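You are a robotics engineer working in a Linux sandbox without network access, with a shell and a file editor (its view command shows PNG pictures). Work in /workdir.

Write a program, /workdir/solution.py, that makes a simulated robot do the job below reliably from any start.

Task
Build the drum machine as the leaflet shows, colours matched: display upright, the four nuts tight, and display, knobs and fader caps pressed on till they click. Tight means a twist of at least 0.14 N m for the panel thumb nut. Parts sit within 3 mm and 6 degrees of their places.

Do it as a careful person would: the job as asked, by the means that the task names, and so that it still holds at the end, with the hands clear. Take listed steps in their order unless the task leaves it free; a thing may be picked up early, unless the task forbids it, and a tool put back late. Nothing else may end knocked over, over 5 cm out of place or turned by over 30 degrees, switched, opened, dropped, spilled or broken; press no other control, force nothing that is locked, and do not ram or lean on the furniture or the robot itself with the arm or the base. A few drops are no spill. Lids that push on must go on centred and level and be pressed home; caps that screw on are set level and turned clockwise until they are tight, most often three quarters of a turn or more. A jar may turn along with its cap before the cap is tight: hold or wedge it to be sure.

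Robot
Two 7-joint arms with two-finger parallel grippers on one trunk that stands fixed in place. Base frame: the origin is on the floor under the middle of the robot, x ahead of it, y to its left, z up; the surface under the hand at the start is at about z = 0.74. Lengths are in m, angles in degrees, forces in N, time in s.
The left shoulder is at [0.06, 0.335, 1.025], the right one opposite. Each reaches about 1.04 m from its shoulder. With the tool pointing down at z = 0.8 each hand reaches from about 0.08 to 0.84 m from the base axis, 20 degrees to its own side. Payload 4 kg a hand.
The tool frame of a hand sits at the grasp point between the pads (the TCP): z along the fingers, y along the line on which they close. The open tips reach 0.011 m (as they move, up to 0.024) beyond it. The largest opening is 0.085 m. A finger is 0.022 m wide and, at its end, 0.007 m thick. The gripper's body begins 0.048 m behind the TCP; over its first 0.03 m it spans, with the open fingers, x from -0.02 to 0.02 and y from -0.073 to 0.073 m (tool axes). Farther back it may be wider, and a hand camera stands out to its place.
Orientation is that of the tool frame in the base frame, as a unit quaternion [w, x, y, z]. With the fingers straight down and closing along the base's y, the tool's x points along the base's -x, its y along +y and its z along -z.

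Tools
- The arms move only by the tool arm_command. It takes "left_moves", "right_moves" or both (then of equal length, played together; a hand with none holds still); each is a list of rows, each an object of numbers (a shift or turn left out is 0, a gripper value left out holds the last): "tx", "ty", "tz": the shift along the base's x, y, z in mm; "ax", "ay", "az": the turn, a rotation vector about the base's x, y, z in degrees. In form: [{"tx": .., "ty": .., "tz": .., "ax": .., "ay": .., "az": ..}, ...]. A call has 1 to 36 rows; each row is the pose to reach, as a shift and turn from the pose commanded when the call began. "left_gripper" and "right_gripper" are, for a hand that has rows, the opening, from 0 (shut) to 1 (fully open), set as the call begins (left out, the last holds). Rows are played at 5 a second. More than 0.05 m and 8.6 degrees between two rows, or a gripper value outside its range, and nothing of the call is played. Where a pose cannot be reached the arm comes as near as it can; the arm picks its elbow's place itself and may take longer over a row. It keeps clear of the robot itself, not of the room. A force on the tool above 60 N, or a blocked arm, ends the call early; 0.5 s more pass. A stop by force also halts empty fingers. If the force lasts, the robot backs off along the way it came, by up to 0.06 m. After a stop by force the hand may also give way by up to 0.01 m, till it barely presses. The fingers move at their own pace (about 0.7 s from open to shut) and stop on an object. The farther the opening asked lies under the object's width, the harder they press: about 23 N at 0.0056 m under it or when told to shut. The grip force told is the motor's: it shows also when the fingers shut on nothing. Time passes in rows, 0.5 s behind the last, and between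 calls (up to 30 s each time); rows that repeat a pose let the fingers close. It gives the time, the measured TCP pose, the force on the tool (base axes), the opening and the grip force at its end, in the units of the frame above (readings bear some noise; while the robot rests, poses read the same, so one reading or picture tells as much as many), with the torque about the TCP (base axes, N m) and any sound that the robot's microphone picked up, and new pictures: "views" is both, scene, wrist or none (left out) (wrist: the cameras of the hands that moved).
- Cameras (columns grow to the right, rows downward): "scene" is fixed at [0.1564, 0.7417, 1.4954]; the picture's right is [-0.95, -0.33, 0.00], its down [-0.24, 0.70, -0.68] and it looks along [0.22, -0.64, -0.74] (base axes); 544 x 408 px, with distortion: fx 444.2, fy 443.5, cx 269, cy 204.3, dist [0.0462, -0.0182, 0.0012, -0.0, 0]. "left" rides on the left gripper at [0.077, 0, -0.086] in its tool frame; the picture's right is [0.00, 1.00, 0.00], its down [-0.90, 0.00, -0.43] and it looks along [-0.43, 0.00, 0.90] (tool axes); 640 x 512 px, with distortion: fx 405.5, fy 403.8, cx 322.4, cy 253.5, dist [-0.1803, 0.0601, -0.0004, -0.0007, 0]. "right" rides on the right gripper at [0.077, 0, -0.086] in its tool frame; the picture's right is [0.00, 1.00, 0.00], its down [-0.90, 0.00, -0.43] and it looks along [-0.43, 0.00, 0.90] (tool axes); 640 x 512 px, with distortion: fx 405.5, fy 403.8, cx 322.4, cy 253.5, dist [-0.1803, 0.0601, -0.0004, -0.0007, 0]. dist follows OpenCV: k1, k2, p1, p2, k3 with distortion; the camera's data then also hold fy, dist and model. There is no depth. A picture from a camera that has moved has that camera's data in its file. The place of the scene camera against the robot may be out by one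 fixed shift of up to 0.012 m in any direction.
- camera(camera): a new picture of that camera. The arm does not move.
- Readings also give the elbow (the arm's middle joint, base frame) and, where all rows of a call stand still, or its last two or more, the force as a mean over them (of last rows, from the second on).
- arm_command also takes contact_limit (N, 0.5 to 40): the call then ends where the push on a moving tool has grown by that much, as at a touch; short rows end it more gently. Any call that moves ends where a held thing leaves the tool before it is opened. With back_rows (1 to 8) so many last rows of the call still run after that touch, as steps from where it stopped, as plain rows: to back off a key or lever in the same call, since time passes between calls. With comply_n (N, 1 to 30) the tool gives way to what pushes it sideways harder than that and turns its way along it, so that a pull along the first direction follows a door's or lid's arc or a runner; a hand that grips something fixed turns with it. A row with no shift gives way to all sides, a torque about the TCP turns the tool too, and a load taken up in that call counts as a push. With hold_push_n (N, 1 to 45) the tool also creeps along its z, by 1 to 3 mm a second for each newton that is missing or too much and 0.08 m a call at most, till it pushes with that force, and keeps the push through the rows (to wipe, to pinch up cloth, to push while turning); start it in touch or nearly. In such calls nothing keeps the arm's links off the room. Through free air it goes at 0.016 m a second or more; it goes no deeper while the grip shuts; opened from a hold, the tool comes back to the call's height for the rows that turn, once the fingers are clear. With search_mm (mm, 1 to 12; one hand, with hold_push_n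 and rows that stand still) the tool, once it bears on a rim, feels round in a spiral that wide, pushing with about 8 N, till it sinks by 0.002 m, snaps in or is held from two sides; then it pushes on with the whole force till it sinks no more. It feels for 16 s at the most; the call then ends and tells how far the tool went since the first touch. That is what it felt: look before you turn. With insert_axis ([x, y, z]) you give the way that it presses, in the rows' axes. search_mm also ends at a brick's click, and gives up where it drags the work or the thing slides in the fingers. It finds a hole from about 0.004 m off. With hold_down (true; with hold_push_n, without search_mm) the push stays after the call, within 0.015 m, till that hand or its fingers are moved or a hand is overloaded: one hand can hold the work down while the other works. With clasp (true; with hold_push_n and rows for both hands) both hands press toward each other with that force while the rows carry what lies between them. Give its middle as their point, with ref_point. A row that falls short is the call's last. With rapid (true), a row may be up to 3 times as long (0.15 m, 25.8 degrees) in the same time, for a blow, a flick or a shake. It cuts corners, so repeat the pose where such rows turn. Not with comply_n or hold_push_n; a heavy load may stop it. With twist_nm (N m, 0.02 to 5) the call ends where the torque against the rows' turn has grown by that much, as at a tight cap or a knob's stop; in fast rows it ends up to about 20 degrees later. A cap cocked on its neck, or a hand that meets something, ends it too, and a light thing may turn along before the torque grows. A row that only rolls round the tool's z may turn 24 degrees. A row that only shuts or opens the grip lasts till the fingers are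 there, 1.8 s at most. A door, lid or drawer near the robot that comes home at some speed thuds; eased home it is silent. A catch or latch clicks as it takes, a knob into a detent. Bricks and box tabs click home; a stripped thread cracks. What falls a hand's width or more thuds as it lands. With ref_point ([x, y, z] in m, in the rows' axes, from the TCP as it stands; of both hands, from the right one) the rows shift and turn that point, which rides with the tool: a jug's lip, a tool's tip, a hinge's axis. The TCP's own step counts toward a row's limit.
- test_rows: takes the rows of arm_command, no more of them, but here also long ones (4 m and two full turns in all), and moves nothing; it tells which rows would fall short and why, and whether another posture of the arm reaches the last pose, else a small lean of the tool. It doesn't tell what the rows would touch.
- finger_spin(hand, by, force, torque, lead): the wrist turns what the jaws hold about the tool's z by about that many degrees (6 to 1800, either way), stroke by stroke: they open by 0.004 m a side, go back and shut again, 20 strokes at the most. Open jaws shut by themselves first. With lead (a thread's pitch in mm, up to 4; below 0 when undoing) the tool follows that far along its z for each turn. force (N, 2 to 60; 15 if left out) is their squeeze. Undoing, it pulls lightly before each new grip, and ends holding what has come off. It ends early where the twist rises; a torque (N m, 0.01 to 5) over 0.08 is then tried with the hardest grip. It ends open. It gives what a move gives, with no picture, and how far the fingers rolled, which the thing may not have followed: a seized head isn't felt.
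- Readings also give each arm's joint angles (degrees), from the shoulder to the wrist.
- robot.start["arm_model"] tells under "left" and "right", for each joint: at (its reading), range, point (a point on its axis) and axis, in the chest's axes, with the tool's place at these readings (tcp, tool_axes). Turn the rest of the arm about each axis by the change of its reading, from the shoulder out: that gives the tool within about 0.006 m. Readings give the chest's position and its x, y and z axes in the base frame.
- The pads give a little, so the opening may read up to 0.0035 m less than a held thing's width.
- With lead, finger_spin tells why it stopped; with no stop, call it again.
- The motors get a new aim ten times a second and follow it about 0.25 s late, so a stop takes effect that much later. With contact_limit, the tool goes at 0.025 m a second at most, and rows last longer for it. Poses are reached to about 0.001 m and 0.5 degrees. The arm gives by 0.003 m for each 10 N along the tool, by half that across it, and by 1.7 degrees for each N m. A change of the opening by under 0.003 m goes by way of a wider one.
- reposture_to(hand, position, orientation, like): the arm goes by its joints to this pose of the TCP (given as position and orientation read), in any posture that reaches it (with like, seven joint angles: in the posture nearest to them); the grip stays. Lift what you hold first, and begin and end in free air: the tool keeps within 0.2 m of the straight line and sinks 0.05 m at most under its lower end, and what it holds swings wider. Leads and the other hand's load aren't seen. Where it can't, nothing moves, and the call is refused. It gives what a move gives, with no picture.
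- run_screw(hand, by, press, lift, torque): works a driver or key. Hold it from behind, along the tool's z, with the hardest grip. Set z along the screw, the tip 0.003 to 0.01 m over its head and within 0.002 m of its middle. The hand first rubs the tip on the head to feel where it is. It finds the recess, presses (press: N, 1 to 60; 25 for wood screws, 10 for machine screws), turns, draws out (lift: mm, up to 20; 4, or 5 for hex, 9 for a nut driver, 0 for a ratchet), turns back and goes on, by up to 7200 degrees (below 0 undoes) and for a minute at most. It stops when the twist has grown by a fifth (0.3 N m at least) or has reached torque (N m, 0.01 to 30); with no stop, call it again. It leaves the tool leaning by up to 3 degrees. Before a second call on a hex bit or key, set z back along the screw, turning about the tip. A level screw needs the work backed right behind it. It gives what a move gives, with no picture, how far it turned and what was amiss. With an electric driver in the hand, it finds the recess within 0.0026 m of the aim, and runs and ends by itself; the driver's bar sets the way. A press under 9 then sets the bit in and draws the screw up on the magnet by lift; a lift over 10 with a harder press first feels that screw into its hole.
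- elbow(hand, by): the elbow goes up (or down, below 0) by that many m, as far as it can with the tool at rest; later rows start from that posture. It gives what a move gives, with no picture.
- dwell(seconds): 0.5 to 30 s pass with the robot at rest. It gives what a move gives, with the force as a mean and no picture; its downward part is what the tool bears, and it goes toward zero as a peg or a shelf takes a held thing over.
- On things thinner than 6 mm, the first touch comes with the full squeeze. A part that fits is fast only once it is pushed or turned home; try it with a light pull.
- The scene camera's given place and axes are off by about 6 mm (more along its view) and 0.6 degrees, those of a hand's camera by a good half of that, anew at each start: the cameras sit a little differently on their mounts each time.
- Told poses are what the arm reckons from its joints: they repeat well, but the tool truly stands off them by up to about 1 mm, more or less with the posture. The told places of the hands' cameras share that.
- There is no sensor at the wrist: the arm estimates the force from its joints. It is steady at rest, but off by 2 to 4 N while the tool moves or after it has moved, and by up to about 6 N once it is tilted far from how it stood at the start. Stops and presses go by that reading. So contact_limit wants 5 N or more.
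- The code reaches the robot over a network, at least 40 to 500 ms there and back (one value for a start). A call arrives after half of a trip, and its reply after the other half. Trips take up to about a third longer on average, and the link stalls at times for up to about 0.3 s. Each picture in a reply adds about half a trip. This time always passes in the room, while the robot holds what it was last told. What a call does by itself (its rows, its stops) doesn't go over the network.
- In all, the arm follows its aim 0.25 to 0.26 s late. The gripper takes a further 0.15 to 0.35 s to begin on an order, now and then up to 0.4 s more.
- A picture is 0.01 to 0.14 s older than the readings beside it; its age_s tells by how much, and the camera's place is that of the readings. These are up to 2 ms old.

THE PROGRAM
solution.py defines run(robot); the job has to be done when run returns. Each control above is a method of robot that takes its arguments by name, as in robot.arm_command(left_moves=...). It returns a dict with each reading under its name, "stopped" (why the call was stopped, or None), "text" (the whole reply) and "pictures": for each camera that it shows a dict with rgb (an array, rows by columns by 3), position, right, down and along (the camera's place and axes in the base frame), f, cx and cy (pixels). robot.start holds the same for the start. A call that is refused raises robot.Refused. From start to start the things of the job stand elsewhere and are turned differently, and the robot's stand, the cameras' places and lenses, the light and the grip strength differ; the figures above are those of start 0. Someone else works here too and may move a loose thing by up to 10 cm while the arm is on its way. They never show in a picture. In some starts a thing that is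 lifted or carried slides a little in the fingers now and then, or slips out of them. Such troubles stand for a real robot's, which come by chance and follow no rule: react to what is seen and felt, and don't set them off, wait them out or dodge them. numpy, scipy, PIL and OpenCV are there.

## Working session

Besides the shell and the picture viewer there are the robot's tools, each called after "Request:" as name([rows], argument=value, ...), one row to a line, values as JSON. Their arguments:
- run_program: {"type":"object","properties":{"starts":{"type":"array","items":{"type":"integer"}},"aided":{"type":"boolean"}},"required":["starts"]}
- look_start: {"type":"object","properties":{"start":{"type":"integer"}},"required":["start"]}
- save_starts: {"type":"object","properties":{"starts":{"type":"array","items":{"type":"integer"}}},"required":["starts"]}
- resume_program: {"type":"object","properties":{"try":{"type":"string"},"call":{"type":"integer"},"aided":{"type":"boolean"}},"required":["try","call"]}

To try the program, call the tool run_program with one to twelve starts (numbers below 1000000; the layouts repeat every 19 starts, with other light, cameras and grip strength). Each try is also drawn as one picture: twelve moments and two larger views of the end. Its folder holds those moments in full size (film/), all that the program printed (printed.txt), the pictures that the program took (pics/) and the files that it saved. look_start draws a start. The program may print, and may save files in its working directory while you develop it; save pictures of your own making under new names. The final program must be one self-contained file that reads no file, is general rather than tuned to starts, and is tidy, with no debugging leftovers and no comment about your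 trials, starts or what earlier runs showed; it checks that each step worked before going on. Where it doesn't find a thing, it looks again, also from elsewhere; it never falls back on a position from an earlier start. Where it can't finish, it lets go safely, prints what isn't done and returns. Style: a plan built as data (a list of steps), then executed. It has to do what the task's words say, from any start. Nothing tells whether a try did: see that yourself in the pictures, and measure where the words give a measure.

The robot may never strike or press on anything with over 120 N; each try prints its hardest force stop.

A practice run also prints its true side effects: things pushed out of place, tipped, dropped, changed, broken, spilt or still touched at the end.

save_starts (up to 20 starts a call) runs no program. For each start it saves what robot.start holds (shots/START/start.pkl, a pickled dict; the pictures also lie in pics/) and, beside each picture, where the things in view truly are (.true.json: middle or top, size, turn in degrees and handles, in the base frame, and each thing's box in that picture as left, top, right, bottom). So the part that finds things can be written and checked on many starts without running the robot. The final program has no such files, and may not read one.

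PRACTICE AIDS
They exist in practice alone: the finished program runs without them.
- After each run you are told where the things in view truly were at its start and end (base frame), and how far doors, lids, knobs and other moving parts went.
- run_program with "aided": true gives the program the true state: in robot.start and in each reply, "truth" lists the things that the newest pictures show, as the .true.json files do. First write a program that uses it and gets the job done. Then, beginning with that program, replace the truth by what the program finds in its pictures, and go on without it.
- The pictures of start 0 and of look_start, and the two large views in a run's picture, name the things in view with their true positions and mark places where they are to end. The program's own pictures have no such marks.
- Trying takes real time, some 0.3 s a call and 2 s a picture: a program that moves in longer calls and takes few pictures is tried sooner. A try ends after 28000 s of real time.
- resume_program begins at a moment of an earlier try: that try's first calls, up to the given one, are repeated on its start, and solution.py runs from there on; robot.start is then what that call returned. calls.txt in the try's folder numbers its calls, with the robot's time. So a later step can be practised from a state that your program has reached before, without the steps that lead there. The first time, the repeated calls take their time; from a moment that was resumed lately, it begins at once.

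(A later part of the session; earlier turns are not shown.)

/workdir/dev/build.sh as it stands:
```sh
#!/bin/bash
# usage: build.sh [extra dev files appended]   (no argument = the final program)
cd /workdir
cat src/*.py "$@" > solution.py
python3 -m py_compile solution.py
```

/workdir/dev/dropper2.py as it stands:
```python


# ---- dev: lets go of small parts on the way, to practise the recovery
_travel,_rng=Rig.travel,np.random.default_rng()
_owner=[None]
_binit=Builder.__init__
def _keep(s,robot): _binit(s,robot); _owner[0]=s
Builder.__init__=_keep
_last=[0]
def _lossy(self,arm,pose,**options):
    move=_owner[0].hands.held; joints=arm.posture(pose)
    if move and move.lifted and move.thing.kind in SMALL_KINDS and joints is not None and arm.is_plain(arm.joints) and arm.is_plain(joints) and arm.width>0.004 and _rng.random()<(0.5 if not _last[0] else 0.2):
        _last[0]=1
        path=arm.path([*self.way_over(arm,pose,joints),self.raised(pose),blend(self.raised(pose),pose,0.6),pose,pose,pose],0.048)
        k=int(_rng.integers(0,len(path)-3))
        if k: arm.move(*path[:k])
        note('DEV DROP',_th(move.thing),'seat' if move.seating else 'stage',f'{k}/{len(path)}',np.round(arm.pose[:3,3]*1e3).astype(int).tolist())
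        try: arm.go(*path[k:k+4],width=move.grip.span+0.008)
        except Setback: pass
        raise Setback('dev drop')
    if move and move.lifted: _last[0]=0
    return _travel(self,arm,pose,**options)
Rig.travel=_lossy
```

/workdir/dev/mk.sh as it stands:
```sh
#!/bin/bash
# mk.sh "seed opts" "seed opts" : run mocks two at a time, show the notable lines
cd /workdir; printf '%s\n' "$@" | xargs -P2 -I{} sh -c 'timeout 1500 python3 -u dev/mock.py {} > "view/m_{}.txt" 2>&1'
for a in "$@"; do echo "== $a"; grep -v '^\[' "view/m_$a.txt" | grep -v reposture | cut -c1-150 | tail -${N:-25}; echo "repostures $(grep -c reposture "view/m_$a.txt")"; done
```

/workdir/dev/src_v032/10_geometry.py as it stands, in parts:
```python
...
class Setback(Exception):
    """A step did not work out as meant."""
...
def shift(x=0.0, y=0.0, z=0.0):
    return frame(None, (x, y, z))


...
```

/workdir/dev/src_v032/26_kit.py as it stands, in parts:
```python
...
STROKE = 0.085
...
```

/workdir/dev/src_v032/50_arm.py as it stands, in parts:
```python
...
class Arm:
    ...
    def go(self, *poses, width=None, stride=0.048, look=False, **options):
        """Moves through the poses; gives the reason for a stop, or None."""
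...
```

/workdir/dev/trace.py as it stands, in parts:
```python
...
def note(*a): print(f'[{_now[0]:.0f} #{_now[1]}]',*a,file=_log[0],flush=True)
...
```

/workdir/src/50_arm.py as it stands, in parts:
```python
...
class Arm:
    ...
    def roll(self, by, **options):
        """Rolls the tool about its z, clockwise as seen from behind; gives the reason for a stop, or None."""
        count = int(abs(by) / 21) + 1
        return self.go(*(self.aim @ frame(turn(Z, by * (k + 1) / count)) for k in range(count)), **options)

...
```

```bash
cd /workdir; cat > dev/spinfault.py <<'EOF'


# ---- dev: imitates a spin that ends with wide jaws against the handle, to practise the recovery
_spin,_spins=Arm.spin,[0]
def _faulty(self,torque):
    _spins[0]+=1
    if _spins[0]==5:
        note('DEV SPIN FAULT')
        self.go(shift(z=0.005)@self.aim,width=STROKE)
        self.roll(-150 if self.side*self.joints[6]>-20 else 150,contact_limit=12)
        raise Setback('dev spin fault')
    return _spin(self,torque)
Arm.spin=_faulty
EOF
sed -e 's/(0.5 if not _last\[0\] else 0.2)/(0.3 if not _last[0] else 0.1)/' dev/dropper2.py > dev/dropper3.py; grep -c "0.3 if not" dev/dropper3.py
dev/build.sh; cd dev; N=8 ./mk.sh "3 v" "6 v drop move"; grep -A3 -i "finger_sp" "../view/log_3 v.txt" | cut -c1-200 | head -20
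```

```text
1
== 3 v
The drum machine is built.
time 3083.999999999799
END t=3084 calls=500 pics=189 cpu=206 bad=[]
repostures 0
== 6 v drop move
fit the blue knob: what the hand held has slipped out
** [2957] drop fader cap at [ 0.54  -0.071  0.784] 90
fit the left fader cap: what the hand held has slipped out
** [2987] drop fader cap at [ 0.467 -0.353  0.749] 0
fit the left fader cap: what the hand held has slipped out
The drum machine is built.
time 3149.462634226874
END t=3149 calls=531 pics=224 cpu=228 bad=[]
repostures 2
[749 #236]     finger_sp right  [565.3, -121.4, 804.6] F [0, 0, 0] w 0.028470526823492194 []
[781 #237]     finger_sp right  [565.3, -121.4, 804.6] F [0, 0, 0] w 0.02847052682349159 []
[813 #238]     finger_sp right  [565.3, -121.4, 804.6] F [0, 0, 0] w 0.028470526823490994 []
[845 #239]     finger_sp right  [565.3, -121.4, 804.6] F [0, 0, 0] w 0.02847052682349039 []
[877 #240]     finger_sp right  [565.3, -121.4, 804.6] F [0, 0, 0] w 0.028470526823489793 []
[908 #241]     finger_sp right  [565.3, -121.4, 804.6] F [0, 0, 0] w 0.02847052682348919 []
[940 #242]     finger_sp right  [565.3, -121.4, 804.6] F [0, 0, 0] w 0.028470526823488586 []
[972 #243]     finger_sp right  [565.3, -121.4, 804.6] F [0, 0, 0] w 0.028470526823487982 []
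[1004 #244]     finger_sp right  [565.3, -121.4, 804.6] F [0, 0, 0] w 0.028470526823487385 []
[1036 #245]     finger_sp right  [565.3, -121.4, 804.6] F [0, 0, 0] w 0.02847052682348678 []
[1068 #246]     finger_sp right  [565.3, -121.4, 804.6] F [0, 0, 0] w 0.028470526823486178 []
[1100 #247]     finger_sp right  [565.3, -121.4, 804.6] F [0, 0, 0] w 0.02847052682348558 []
[1131 #248]     finger_sp right  [565.3, -121.4, 804.6] F [0, 0, 0] w 0.028470526823484978 []
[1163 #249]     finger_sp right  [565.3, -121.4, 804.6] F [0, 0, 0] w 0.028470526823484374 []
[1195 #250]     finger_sp right  [565.3, -121.4, 804.6] F [0, 0, 0] w 0.02847052682348377 []
[1227 #251]     finger_sp right  [565.3, -121.4, 804.6] F [0, 0, 0] w 0.028470526823483173 []
[1259 #252]     finger_sp right  [565.3, -121.4, 804.6] F [0, 0, 0] w 0.02847052682348257 []
[1291 #253]     finger_sp right  [565.3, -121.4, 804.6] F [0, 0, 0] w 0.028470526823481966 ['the twist at the wrist rose']
[1294 #255] STEP fit the front left nut
[1301 #257]     seen 2v at [482, -85, 758]: 2.14 e0.93 yellow nut [482, -85, 755] t0 | 2.14 e0.93 yellow nut [482, -85, 755] t0
```

```bash
cd /workdir; grep -B14 -m1 "finger_sp" "view/log_3 v.txt" | cut -c1-200; sed -n 82,102p dev/mock.py | cut -c1-330
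```

```text
[658 #210]     confirm s0.85 [0.0, -0.0, -0.1] hd0.0 t0.3
[662 #212]     grasped w0.019506811387871442
[682 #219]     seen 2v at [492, 58, 757]: 2.14 e0.93 yellow nut [492, 58, 755] t0 | 1.61 e0.44 yellow nut [492, 57, 755] t16
[682 #219]   plan yellow nut [492, 58, 755] t0: right seat cost0.0 w0.019/0.027 lean0
[685 #220]     confirm s0.92 [-0.0, 0.0, -0.0] hd1.5 t0.0
[689 #222]     grasped w0.019466735346327417
[694 #224]     in hand [-0.0, -0.0, 0.0] hd-0.0 t0.0
[694 #224]     confirm>deck s0.82 [0.0, 0.0, -0.0] hd0.0 t0.0
[697 #225]     lowered True [0.0, 0.0, 3.4] hd0.0 t0.0 F[0, 0, 0]
[700 #227]     looks_seated>deck s0.85 [-0.0, 0.0, 0.1] hd0.0 t0.0
[700 #227]     looks_seated s0.94 [0.3, 0.4, -1.1] hd0.3 t0.0
[703 #228]     confirm>deck s0.84 [0.0, -0.0, -0.1] hd0.0 t0.0
[708 #230]     grasped w0.01946629718087031
[716 #234]     arm_comma right {'twist_nm': 0.35} [565.3, -121.4, 804.6] F [0, 0, 0] w 0.019470525768127946 Tz 0 j7 124 ['force']
[749 #236]     finger_sp right  [565.3, -121.4, 804.6] F [0, 0, 0] w 0.028470526823492194 []
    def seats(s,b):
        base={BOARD:(s.case,[(0,0,14)]),PANEL:(s.case,[(0,0,29)]),PAD:(s.board,[(*a,0) for a in STEMS]),DISPLAY:(s.board,[(*HEADER,0)]),NUT:(s.case,[(*a,29) for a in POSTS.values()]),KNOB:(s.board,[(*a,15) for a in SHAFTS.values()]),CAP:(s.board,[(*a,15) for a in LEVERS.values()])}.get(b.kind)
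        for at in base[1] if base else ():
            P=base[0].pose@shift(*np.array(at)*MM); off=inverse(P)@b.pose
            if np.linalg.norm(off[:2,3])<(.0012 if not s.search else .003) and tilt(off)<5 and (b.kind.turns is None or min(abs((heading(off)-t+90)%180-90) for t in b.kind.turns)<(4 if b.kind in SMALL_KINDS else .6)): return P,off[2,3]
        return None,None
    search=False
    def fall(s,b):
        b.pose=shift(z=.03)@b.pose
        for step in (.002,.0001):
            while max(o.depth(carry(b.pose,b.points)-Z*step) for o in s.bodies if o is not b)<0 and b.pose[2,3]>.7: b.pose=shift(z=-step)@b.pose
    def topple(s,b): topple(b,[o for o in s.bodies if o is not b],s.rng); b.seat=None
    def settle(s,b):
        P,z=s.seats(b)
        if P is not None and z<.016:
            b.seat=P; b.pose=frame(level(b.pose)[:3,:3],P[:3,3]+Z*(0 if b.home or b.kind is PANEL else b.kind.rest)); return
        R=b.pose[:3,:3]; up=R[2]; c=carry(b.pose,b.kind.middle)
        if b.kind.turns is None and abs(up[2])<.7: n=unit(up*[1,1,0])
        else: k=2 if b.kind.turns is None else np.abs(up).argmax(); n=np.eye(3)[k]*np.sign(up[k])
        ax=np.cross(R@n,Z); R=turn(ax,np.degrees(np.arcsin(np.linalg.norm(ax))))@R
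        b.pose=frame(R,c-R@b.kind.middle-Z*.02); s.fall(b)
```

```bash
cd /workdir; grep "twist_nm\|finger_sp" "view/log_4 v.txt" | cut -c1-160 | head -12; dev/build.sh dev/trace.py dev/dropper3.py dev/spinfault.py
```

```text
[512 #167]     arm_comma left {'twist_nm': 0.35} [595.6, 163.5, 804.5] F [0, 0, 0] w 0.019466772723545876 Tz 0 j7 -165 ['force']
[545 #169]     finger_sp left  [595.6, 163.5, 804.8] F [0, 0, 0] w 0.028466772723545877 []
[577 #171]     finger_sp left  [595.6, 163.5, 804.8] F [0, 0, 0] w 0.02846677272354252 []
[610 #173]     finger_sp left  [595.6, 163.5, 804.8] F [0, 0, 0] w 0.028466772723539167 []
[643 #175]     finger_sp left  [595.6, 163.5, 804.8] F [0, 0, 0] w 0.028466772723535816 []
[676 #177]     finger_sp left  [595.6, 163.5, 804.8] F [0, 0, 0] w 0.028466772723532457 ['the twist at the wrist rose']
[721 #196]     arm_comma left {'twist_nm': 0.35} [451.9, 154.8, 804.5] F [0, 0, 0] w 0.019429695849924402 Tz 0 j7 -165 ['force']
[754 #198]     finger_sp left  [451.9, 154.8, 804.8] F [0, 0, 0] w 0.0284296958499244 []
[787 #200]     finger_sp left  [451.9, 154.8, 804.8] F [0, 0, 0] w 0.02842969584992798 []
[820 #202]     finger_sp left  [451.9, 154.8, 804.8] F [0, 0, 0] w 0.028429695849931554 []
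[853 #204]     finger_sp left  [451.9, 154.8, 804.8] F [0, 0, 0] w 0.028429695849935127 []
[886 #206]     finger_sp left  [451.9, 154.8, 804.8] F [0, 0, 0] w 0.0284296958499387 ['the twist at the wrist rose']
```

Request:
run_program(starts=[104,105,106,107,108,109])

```text
start 104: the program ran to its end; ended at 2418 s after 671 calls; force stops 0; side effects: drums pad4 on the floor; picture: runs/039_start104/film.png
truly, at the start (base frame, m): drum machine case middle [0.608, 0.144, 0.769], turned -90.0 degrees; drum circuit board middle [0.629, 0.434, 0.776], turned -90.0 degrees; red drum pad middle [0.404, 0.296, 0.759], turned 24.0 degrees; orange drum pad middle [0.517, 0.574, 0.758], turned 160.0 degrees; yellow drum pad middle [0.426, 0.544, 0.759], turned 129.0 degrees; red drum pad middle [0.397, 0.483, 0.759], turned 146.0 degrees; orange drum pad middle [0.336, 0.327, 0.75], turned 177.0 degrees; yellow drum pad middle [0.348, 0.048, 0.75], turned 69.0 degrees; drum machine panel middle [0.624, -0.146, 0.777], turned -90.0 degrees; tempo display middle [0.398, 0.114, 0.758], turned -171.0 degrees; panel thumb nut middle [0.355, 0.227, 0.746], turned 79.0 degrees; panel thumb nut middle [0.505, 0.435, 0.755], turned -100.0 degrees; panel thumb nut middle [0.417, 0.404, 0.755], turned 180.0 degrees; panel thumb nut middle [0.352, -0.114, 0.746], turned -47.0 degrees; red encoder knob middle [0.467, -0.188, 0.758], turned 38.0 degrees; yellow encoder knob middle [0.467, 0.014, 0.758], turned -172.0 degrees
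truly, at the end (base frame, m): drum machine case middle [0.6, 0.157, 0.769], turned -92.0 degrees; drum circuit board middle [0.6, 0.157, 0.776], turned -92.0 degrees; red drum pad middle [0.596, 0.229, 0.774], turned -3.0 degrees; orange drum pad middle [0.595, 0.185, 0.774], turned 88.0 degrees; yellow drum pad middle [0.593, 0.141, 0.774], turned 88.0 degrees; red drum pad middle [0.552, 0.23, 0.774], turned 88.0 degrees; yellow drum pad middle [0.549, 0.143, 0.774], turned 88.0 degrees; drum machine panel middle [0.599, 0.157, 0.791], turned -92.0 degrees; tempo display middle [0.643, 0.086, 0.773], turned -92.0 degrees; panel thumb nut middle [0.532, 0.271, 0.784], turned 73.0 degrees; panel thumb nut middle [0.676, 0.266, 0.784], turned -173.0 degrees; panel thumb nut middle [0.524, 0.047, 0.784], turned 123.0 degrees; panel thumb nut middle [0.668, 0.042, 0.784], turned -45.0 degrees; red encoder knob middle [0.648, 0.229, 0.788], turned 66.0 degrees; yellow encoder knob middle [0.647, 0.195, 0.788], turned -167.0 degrees; green encoder knob middle [0.646, 0.161, 0.788], turned -82.0 degrees
fit the rear red pad: dev drop
fit the rear yellow pad: dev drop
fit the front orange pad: dev drop
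fit the front orange pad: dev drop
fit the front orange pad: no pad of that colour is in sight
fit the front orange pad: no pad of that colour is in sight
fit the front orange pad: no pad of that colour is in sight
fit the front orange pad: no pad of that colour is in sight
fit the front orange pad: no pad of that colour is in sight
fit the front orange pad: no pad of that colour is in sight
fit the front orange pad: no pad of that colour is in sight
fit the front orange pad: no pad of that colour is in sight
FAILED STEP fit the front orange pad
fit the display: dev drop
fit the front left nut: dev spin fault
fit the front left nut: the panel is not where it was
fit the front right nut: dev drop
fit the yellow knob: dev drop
The drum machine is built.
time 2417.9

start 105: the program ran to its end; ended at 2053 s after 649 calls; force stops 0; side effects: none; picture: runs/039_start105/film.png
truly, at the start (base frame, m): drum machine case middle [0.68, -0.01, 0.769], turned -90.0 degrees; drum circuit board middle [0.7, 0.28, 0.776], turned -90.0 degrees; red drum pad middle [0.522, 0.179, 0.759], turned 115.0 degrees; orange drum pad middle [0.533, 0.115, 0.759], turned 111.0 degrees; yellow drum pad middle [0.451, 0.343, 0.756], turned -164.0 degrees; red drum pad middle [0.578, 0.356, 0.759], turned -4.0 degrees; orange drum pad middle [0.475, 0.275, 0.759], turned 92.0 degrees; yellow drum pad middle [0.479, 0.07, 0.759], turned -96.0 degrees; drum machine panel middle [0.697, -0.3, 0.777], turned -90.0 degrees; tempo display middle [0.453, 0.177, 0.754], turned 168.0 degrees; panel thumb nut middle [0.793, 0.059, 0.755], turned -114.0 degrees; panel thumb nut middle [0.803, 0.014, 0.749], turned -112.0 degrees; panel thumb nut middle [0.444, -0.229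, 0.746], turned 175.0 degrees; panel thumb nut middle [0.47, 0.02, 0.755], turned -115.0 degrees; red encoder knob middle [0.472, -0.352, 0.758], turned 59.0 degrees; yellow encoder knob middle [0.521, -0.15, 0.758], turned 50.0 degrees
truly, at the end (base frame, m): drum machine case middle [0.635, 0.003, 0.769], turned -90.0 degrees; drum circuit board middle [0.635, 0.004, 0.776], turned -90.0 degrees; red drum pad middle [0.586, 0.076, 0.774], turned 90.0 degrees; orange drum pad middle [0.629, 0.032, 0.774], turned 90.0 degrees; yellow drum pad middle [0.629, -0.012, 0.774], turned 90.0 degrees; red drum pad middle [0.63, 0.076, 0.774], turned 0.0 degrees; orange drum pad middle [0.585, 0.032, 0.774], turned 90.0 degrees; yellow drum pad middle [0.585, -0.012, 0.774], turned -90.0 degrees; drum machine panel middle [0.635, 0.004, 0.791], turned -90.0 degrees; tempo display middle [0.681, -0.066, 0.772], turned -91.0 degrees; panel thumb nut middle [0.707, 0.115, 0.784], turned -116.0 degrees; panel thumb nut middle [0.706, -0.109, 0.784], turned 109.0 degrees; panel thumb nut middle [0.562, -0.108, 0.784], turned 152.0 degrees; panel thumb nut middle [0.563, 0.116, 0.784], turned -144.0 degrees; red encoder knob middle [0.682, 0.077, 0.788], turned 116.0 degrees; yellow encoder knob middle [0.681, 0.043, 0.788], turned 71.0 degrees
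make the case ready: what the hand held has slipped out
make the case ready: the case is still too far away
make the case ready: the case is still too far away
fit the front yellow pad: dev drop
fit the panel: dev drop
fit the front left nut: dev spin fault
fit the front left nut: the panel is not where it was
fit the red knob: dev drop
fit the yellow knob: dev drop
fit the green knob: dev drop
The drum machine is built.
time 2052.6

start 106: the program ran to its end; ended at 2607 s after 768 calls; force stops 0; side effects: none; picture: runs/039_start106/film.png
truly, at the start (base frame, m): drum machine case middle [0.5, -0.014, 0.769], turned -89.0 degrees; drum circuit board middle [0.515, 0.276, 0.776], turned -89.0 degrees; red drum pad middle [0.348, 0.179, 0.759], turned -108.0 degrees; orange drum pad middle [0.329, 0.295, 0.759], turned -93.0 degrees; yellow drum pad middle [0.308, 0.406, 0.759], turned -154.0 degrees; red drum pad middle [0.248, 0.049, 0.75], turned -84.0 degrees; orange drum pad middle [0.4, 0.416, 0.758], turned -177.0 degrees; yellow drum pad middle [0.245, 0.278, 0.75], turned 148.0 degrees; drum machine panel middle [0.522, -0.304, 0.777], turned -89.0 degrees; tempo display middle [0.307, 0.116, 0.758], turned 117.0 degrees; panel thumb nut middle [0.304, -0.019, 0.755], turned -107.0 degrees; panel thumb nut middle [0.368, -0.354, 0.755], turned -9.0 degrees; panel thumb nut middle [0.312, -0.08, 0.755], turned 18.0 degrees; panel thumb nut middle [0.234, -0.186, 0.746], turned 18.0 degrees; red encoder knob middle [0.32, -0.278, 0.758], turned 124.0 degrees; yellow encoder knob middle [0.358, 0.0, 0.758], turned -70.0 degrees
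truly, at the end (base frame, m): drum machine case middle [0.497, 0.001, 0.769], turned -91.0 degrees; drum circuit board middle [0.496, 0.002, 0.776], turned -91.0 degrees; red drum pad middle [0.492, 0.074, 0.774], turned -91.0 degrees; orange drum pad middle [0.491, 0.03, 0.774], turned -91.0 degrees; yellow drum pad middle [0.446, -0.013, 0.774], turned 179.0 degrees; red drum pad middle [0.448, 0.075, 0.774], turned 88.0 degrees; orange drum pad middle [0.447, 0.031, 0.774], turned 89.0 degrees; yellow drum pad middle [0.49, -0.014, 0.774], turned 88.0 degrees; drum machine panel middle [0.497, 0.002, 0.791], turned -92.0 degrees; tempo display middle [0.54, -0.068, 0.772], turned -91.0 degrees; panel thumb nut middle [0.571, 0.112, 0.784], turned -111.0 degrees; panel thumb nut middle [0.422, -0.109, 0.784], turned -5.0 degrees; panel thumb nut middle [0.566, -0.112, 0.784], turned 126.0 degrees; panel thumb nut middle [0.427, 0.115, 0.784], turned 5.0 degrees; red encoder knob middle [0.544, 0.075, 0.788], turned 136.0 degrees; yellow encoder knob middle [0.543, 0.041, 0.788], turned -96.0 degrees
fit the front red pad: dev drop
fit the front red pad: dev drop
fit the rear left nut: dev drop
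fit the front left nut: dev spin fault
fit the front left nut: the panel is not where it was
fit the rear right nut: dev drop
fit the blue knob: dev drop
fit the left fader cap: dev drop
fit the right fader cap: dev drop
The drum machine is built.
time 2607.2

start 107: the program ran to its end; ended at 2168 s after 627 calls; force stops 0; side effects: none; picture: runs/039_start107/film.png
truly, at the start (base frame, m): drum machine case middle [0.642, 0.155, 0.769], turned -89.0 degrees; drum circuit board middle [0.656, 0.445, 0.776], turned -89.0 degrees; red drum pad middle [0.495, 0.544, 0.759], turned -69.0 degrees; orange drum pad middle [0.442, 0.201, 0.759], turned -143.0 degrees; yellow drum pad middle [0.41, 0.501, 0.756], turned -6.0 degrees; red drum pad middle [0.437, 0.399, 0.759], turned -55.0 degrees; orange drum pad middle [0.41, 0.566, 0.757], turned -56.0 degrees; yellow drum pad middle [0.534, 0.492, 0.759], turned 98.0 degrees; drum machine panel middle [0.665, -0.135, 0.777], turned -89.0 degrees; tempo display middle [0.394, 0.102, 0.749], turned -85.0 degrees; panel thumb nut middle [0.443, -0.07, 0.755], turned -67.0 degrees; panel thumb nut middle [0.38, -0.011, 0.746], turned 145.0 degrees; panel thumb nut middle [0.454, 0.077, 0.755], turned -154.0 degrees; panel thumb nut middle [0.389, 0.253, 0.746], turned 81.0 degrees; red encoder knob middle [0.438, -0.216, 0.758], turned 149.0 degrees; yellow encoder knob middle [0.52, 0.039, 0.758], turned -115.0 degrees
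truly, at the end (base frame, m): drum machine case middle [0.62, 0.165, 0.769], turned -90.0 degrees; drum circuit board middle [0.62, 0.165, 0.776], turned -90.0 degrees; red drum pad middle [0.614, 0.237, 0.774], turned -90.0 degrees; orange drum pad middle [0.614, 0.194, 0.774], turned -180.0 degrees; yellow drum pad middle [0.614, 0.149, 0.774], turned -90.0 degrees; red drum pad middle [0.569, 0.237, 0.774], turned -90.0 degrees; orange drum pad middle [0.57, 0.193, 0.774], turned -180.0 degrees; yellow drum pad middle [0.57, 0.149, 0.774], turned 90.0 degrees; drum machine panel middle [0.62, 0.166, 0.791], turned -90.0 degrees; tempo display middle [0.666, 0.096, 0.772], turned -90.0 degrees; panel thumb nut middle [0.549, 0.053, 0.784], turned -89.0 degrees; panel thumb nut middle [0.693, 0.054, 0.784], turned -29.0 degrees; panel thumb nut middle [0.547, 0.277, 0.784], turned -162.0 degrees; panel thumb nut middle [0.691, 0.278, 0.784], turned 55.0 degrees; red encoder knob middle [0.666, 0.239, 0.788], turned -162.0 degrees; yellow encoder knob middle [0.666, 0.205, 0.788], turned -100.0 degrees
fit the rear red pad: dev drop
fit the front left nut: dev drop
fit the front left nut: dev drop
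fit the front left nut: what the hand held has slipped out
fit the front left nut: dev spin fault
fit the front left nut: the panel is not where it was
fit the rear right nut: dev drop
fit the left fader cap: dev drop
The drum machine is built.
time 2167.7

start 108: the program ran to its end; ended at 1811 s after 573 calls; force stops 0; side effects: none; picture: runs/039_start108/film.png
truly, at the start (base frame, m): drum machine case middle [0.58, -0.01, 0.769], turned -90.0 degrees; drum circuit board middle [0.6, 0.28, 0.776], turned -90.0 degrees; red drum pad middle [0.437, 0.078, 0.759], turned -100.0 degrees; orange drum pad middle [0.38, 0.125, 0.759], turned 42.0 degrees; yellow drum pad middle [0.442, 0.324, 0.759], turned -43.0 degrees; red drum pad middle [0.382, 0.203, 0.759], turned -26.0 degrees; orange drum pad middle [0.438, 0.381, 0.759], turned 163.0 degrees; yellow drum pad middle [0.41, 0.261, 0.759], turned -99.0 degrees; drum machine panel middle [0.597, -0.3, 0.777], turned -90.0 degrees; tempo display middle [0.353, 0.302, 0.754], turned -61.0 degrees; panel thumb nut middle [0.338, -0.033, 0.746], turned -104.0 degrees; panel thumb nut middle [0.328, 0.049, 0.746], turned 159.0 degrees; panel thumb nut middle [0.406, -0.337, 0.755], turned -97.0 degrees; panel thumb nut middle [0.483, -0.416, 0.755], turned 92.0 degrees; red encoder knob middle [0.439, -0.108, 0.758], turned 39.0 degrees; yellow encoder knob middle [0.392, -0.139, 0.758], turned -60.0 degrees
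truly, at the end (base frame, m): drum machine case middle [0.57, 0.017, 0.769], turned -90.0 degrees; drum circuit board middle [0.57, 0.018, 0.776], turned -90.0 degrees; red drum pad middle [0.564, 0.09, 0.774], turned -90.0 degrees; orange drum pad middle [0.564, 0.046, 0.774], turned 90.0 degrees; yellow drum pad middle [0.564, 0.002, 0.774], turned -90.0 degrees; red drum pad middle [0.52, 0.09, 0.774], turned -1.0 degrees; orange drum pad middle [0.52, 0.046, 0.774], turned 90.0 degrees; yellow drum pad middle [0.52, 0.002, 0.774], turned -91.0 degrees; drum machine panel middle [0.57, 0.018, 0.791], turned -90.0 degrees; tempo display middle [0.616, -0.051, 0.772], turned -90.0 degrees; panel thumb nut middle [0.498, 0.129, 0.784], turned -100.0 degrees; panel thumb nut middle [0.642, 0.13, 0.784], turned 149.0 degrees; panel thumb nut middle [0.498, -0.095, 0.784], turned -133.0 degrees; panel thumb nut middle [0.642, -0.094, 0.784], turned 91.0 degrees; red encoder knob middle [0.616, 0.092, 0.788], turned 66.0 degrees; yellow encoder knob middle [0.616, 0.058, 0.788], turned -17.0 degrees
fit the front red pad: dev drop
fit the front orange pad: dev drop
fit the front orange pad: dev drop
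fit the front left nut: dev spin fault
fit the front left nut: the panel is not where it was
fit the front right nut: the panel is not where it was
fit the yellow knob: dev drop
fit the right fader cap: dev drop
fit the right fader cap: dev drop
fit the right fader cap: dev drop
The drum machine is built.
time 1811.2

start 109: the program ran to its end; ended at 1869 s after 533 calls; force stops 0; side effects: none; picture: runs/039_start109/film.png
truly, at the start (base frame, m): drum machine case middle [0.53, 0.09, 0.769], turned -90.0 degrees; drum circuit board middle [0.55, 0.38, 0.776], turned -90.0 degrees; red drum pad middle [0.338, 0.268, 0.759], turned -141.0 degrees; orange drum pad middle [0.308, 0.462, 0.757], turned 167.0 degrees; yellow drum pad middle [0.28, 0.377, 0.75], turned 93.0 degrees; red drum pad middle [0.405, 0.268, 0.759], turned 165.0 degrees; orange drum pad middle [0.425, 0.484, 0.759], turned -120.0 degrees; yellow drum pad middle [0.318, 0.079, 0.759], turned -164.0 degrees; drum machine panel middle [0.547, -0.2, 0.777], turned -90.0 degrees; tempo display middle [0.334, 0.384, 0.758], turned 75.0 degrees; panel thumb nut middle [0.305, 0.317, 0.748], turned 124.0 degrees; panel thumb nut middle [0.377, 0.374, 0.755], turned -39.0 degrees; panel thumb nut middle [0.306, 0.196, 0.749], turned 56.0 degrees; panel thumb nut middle [0.286, -0.197, 0.746], turned -57.0 degrees; red encoder knob middle [0.324, 0.008, 0.758], turned -126.0 degrees; yellow encoder knob middle [0.42, 0.153, 0.758], turned 80.0 degrees
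truly, at the end (base frame, m): drum machine case middle [0.532, 0.091, 0.769], turned -91.0 degrees; drum circuit board middle [0.533, 0.091, 0.776], turned -91.0 degrees; red drum pad middle [0.484, 0.164, 0.774], turned -91.0 degrees; orange drum pad middle [0.483, 0.119, 0.774], turned 179.0 degrees; yellow drum pad middle [0.483, 0.075, 0.774], turned -1.0 degrees; red drum pad middle [0.528, 0.162, 0.774], turned 179.0 degrees; orange drum pad middle [0.527, 0.119, 0.774], turned 179.0 degrees; yellow drum pad middle [0.526, 0.074, 0.774], turned 179.0 degrees; drum machine panel middle [0.533, 0.091, 0.791], turned -91.0 degrees; tempo display middle [0.578, 0.021, 0.772], turned -91.0 degrees; panel thumb nut middle [0.462, 0.204, 0.784], turned 51.0 degrees; panel thumb nut middle [0.606, 0.202, 0.784], turned -74.0 degrees; panel thumb nut middle [0.602, -0.022, 0.784], turned -91.0 degrees; panel thumb nut middle [0.458, -0.02, 0.784], turned -76.0 degrees; red encoder knob middle [0.58, 0.164, 0.788], turned -98.0 degrees; yellow encoder knob middle [0.58, 0.13, 0.788], turned 77.0 degrees
fit the front yellow pad: dev drop
fit the display: dev drop
fit the front left nut: dev spin fault
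The drum machine is built.
time 1868.8
```

```bash
cd /workdir; ls; ls dev; ls runs | tail -5; cat dev/build.sh; wc -l src/*
```

```text
__pycache__
dev
pics
runs
shots
solution.py
src
start0
view
bench_020_start0.pkl
bench_020_start10.pkl
bench_020_start3.pkl
bench_020_start8.pkl
build.sh
cal0.py
cal_020_start0.pkl
cal_020_start10.pkl
cal_020_start3.pkl
cal_020_start8.pkl
cal_021_start22.pkl
cal_021_start27.pkl
cal_021_start34.pkl
cal_021_start36.pkl
calsets.pkl
cl_fix0.pkl
cm.py
cmp.py
cmpA.log
cmpB.log
cmps.py
conv.py
cr_fix0.pkl
devkit.py
dims.py
dims1.py
dims2.py
dims3.py
dims4.py
dims5.py
dk.py
dropper.py
dropper2.py
dropper3.py
e1.py
e2.py
ed.py
ends.py
ev.py
ev2.py
ev3.py
exp1.py
exp2.py
exp3.py
exp4.py
exp5.py
exp6.py
exp7.py
exp8.py
exp9.py
expbase.py
final_candidate_1.py
final_candidate_2.py
fit0.py
geo.py
hands_020_start0.pkl
hands_020_start10.pkl
hands_020_start3.pkl
hands_020_start8.pkl
lib0.py
mc.py
mc2.py
mk.sh
mock.py
mont.py
montage.py
pm.py
pol.py
replay.py
rp.py
sheet.py
sn.py
snap.py
snapA.log
snapB.log
snap_026_start57.pkl
snap_026_start58.pkl
snap_026_start60.pkl
snap_026_start63.pkl
snap_026_start65.pkl
snap_026_start66.pkl
snap_026_start67.pkl
snap_026_start69.pkl
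snap_026_start71.pkl
snap_026_start73.pkl
snap_026_start74.pkl
snap_026_start75.pkl
snap_031_start78.pkl
snap_031_start80.pkl
snap_031_start82.pkl
snap_031_start88.pkl
spinfault.py
src_v020
src_v021
src_v022
src_v023
src_v026
src_v031
src_v032
t76.py
t76b.py
t87.py
t_a.py
t_cal.py
t_cal2.py
t_cal3.py
t_cal4.py
t_ik.py
t_judge.py
t_large.py
t_rec.py
t_spin.py
t_surv.py
t_trunk.py
tab.py
tl.py
trace.py
039_start105
039_start106
039_start107
039_start108
039_start109
#!/bin/bash
# usage: build.sh [extra dev files appended]   (no argument = the final program)
cd /workdir
cat src/*.py "$@" > solution.py
python3 -m py_compile solution.py
    87 src/10_geometry.py
    90 src/20_shapes.py
    49 src/24_colour.py
   220 src/26_kit.py
   207 src/30_camera.py
   255 src/40_bench.py
   195 src/42_recognise.py
    31 src/45_relief.py
   258 src/50_arm.py
   250 src/60_rig.py
   260 src/70_grips.py
   384 src/80_builder.py
    57 src/90_plan.py
  2343 total
```

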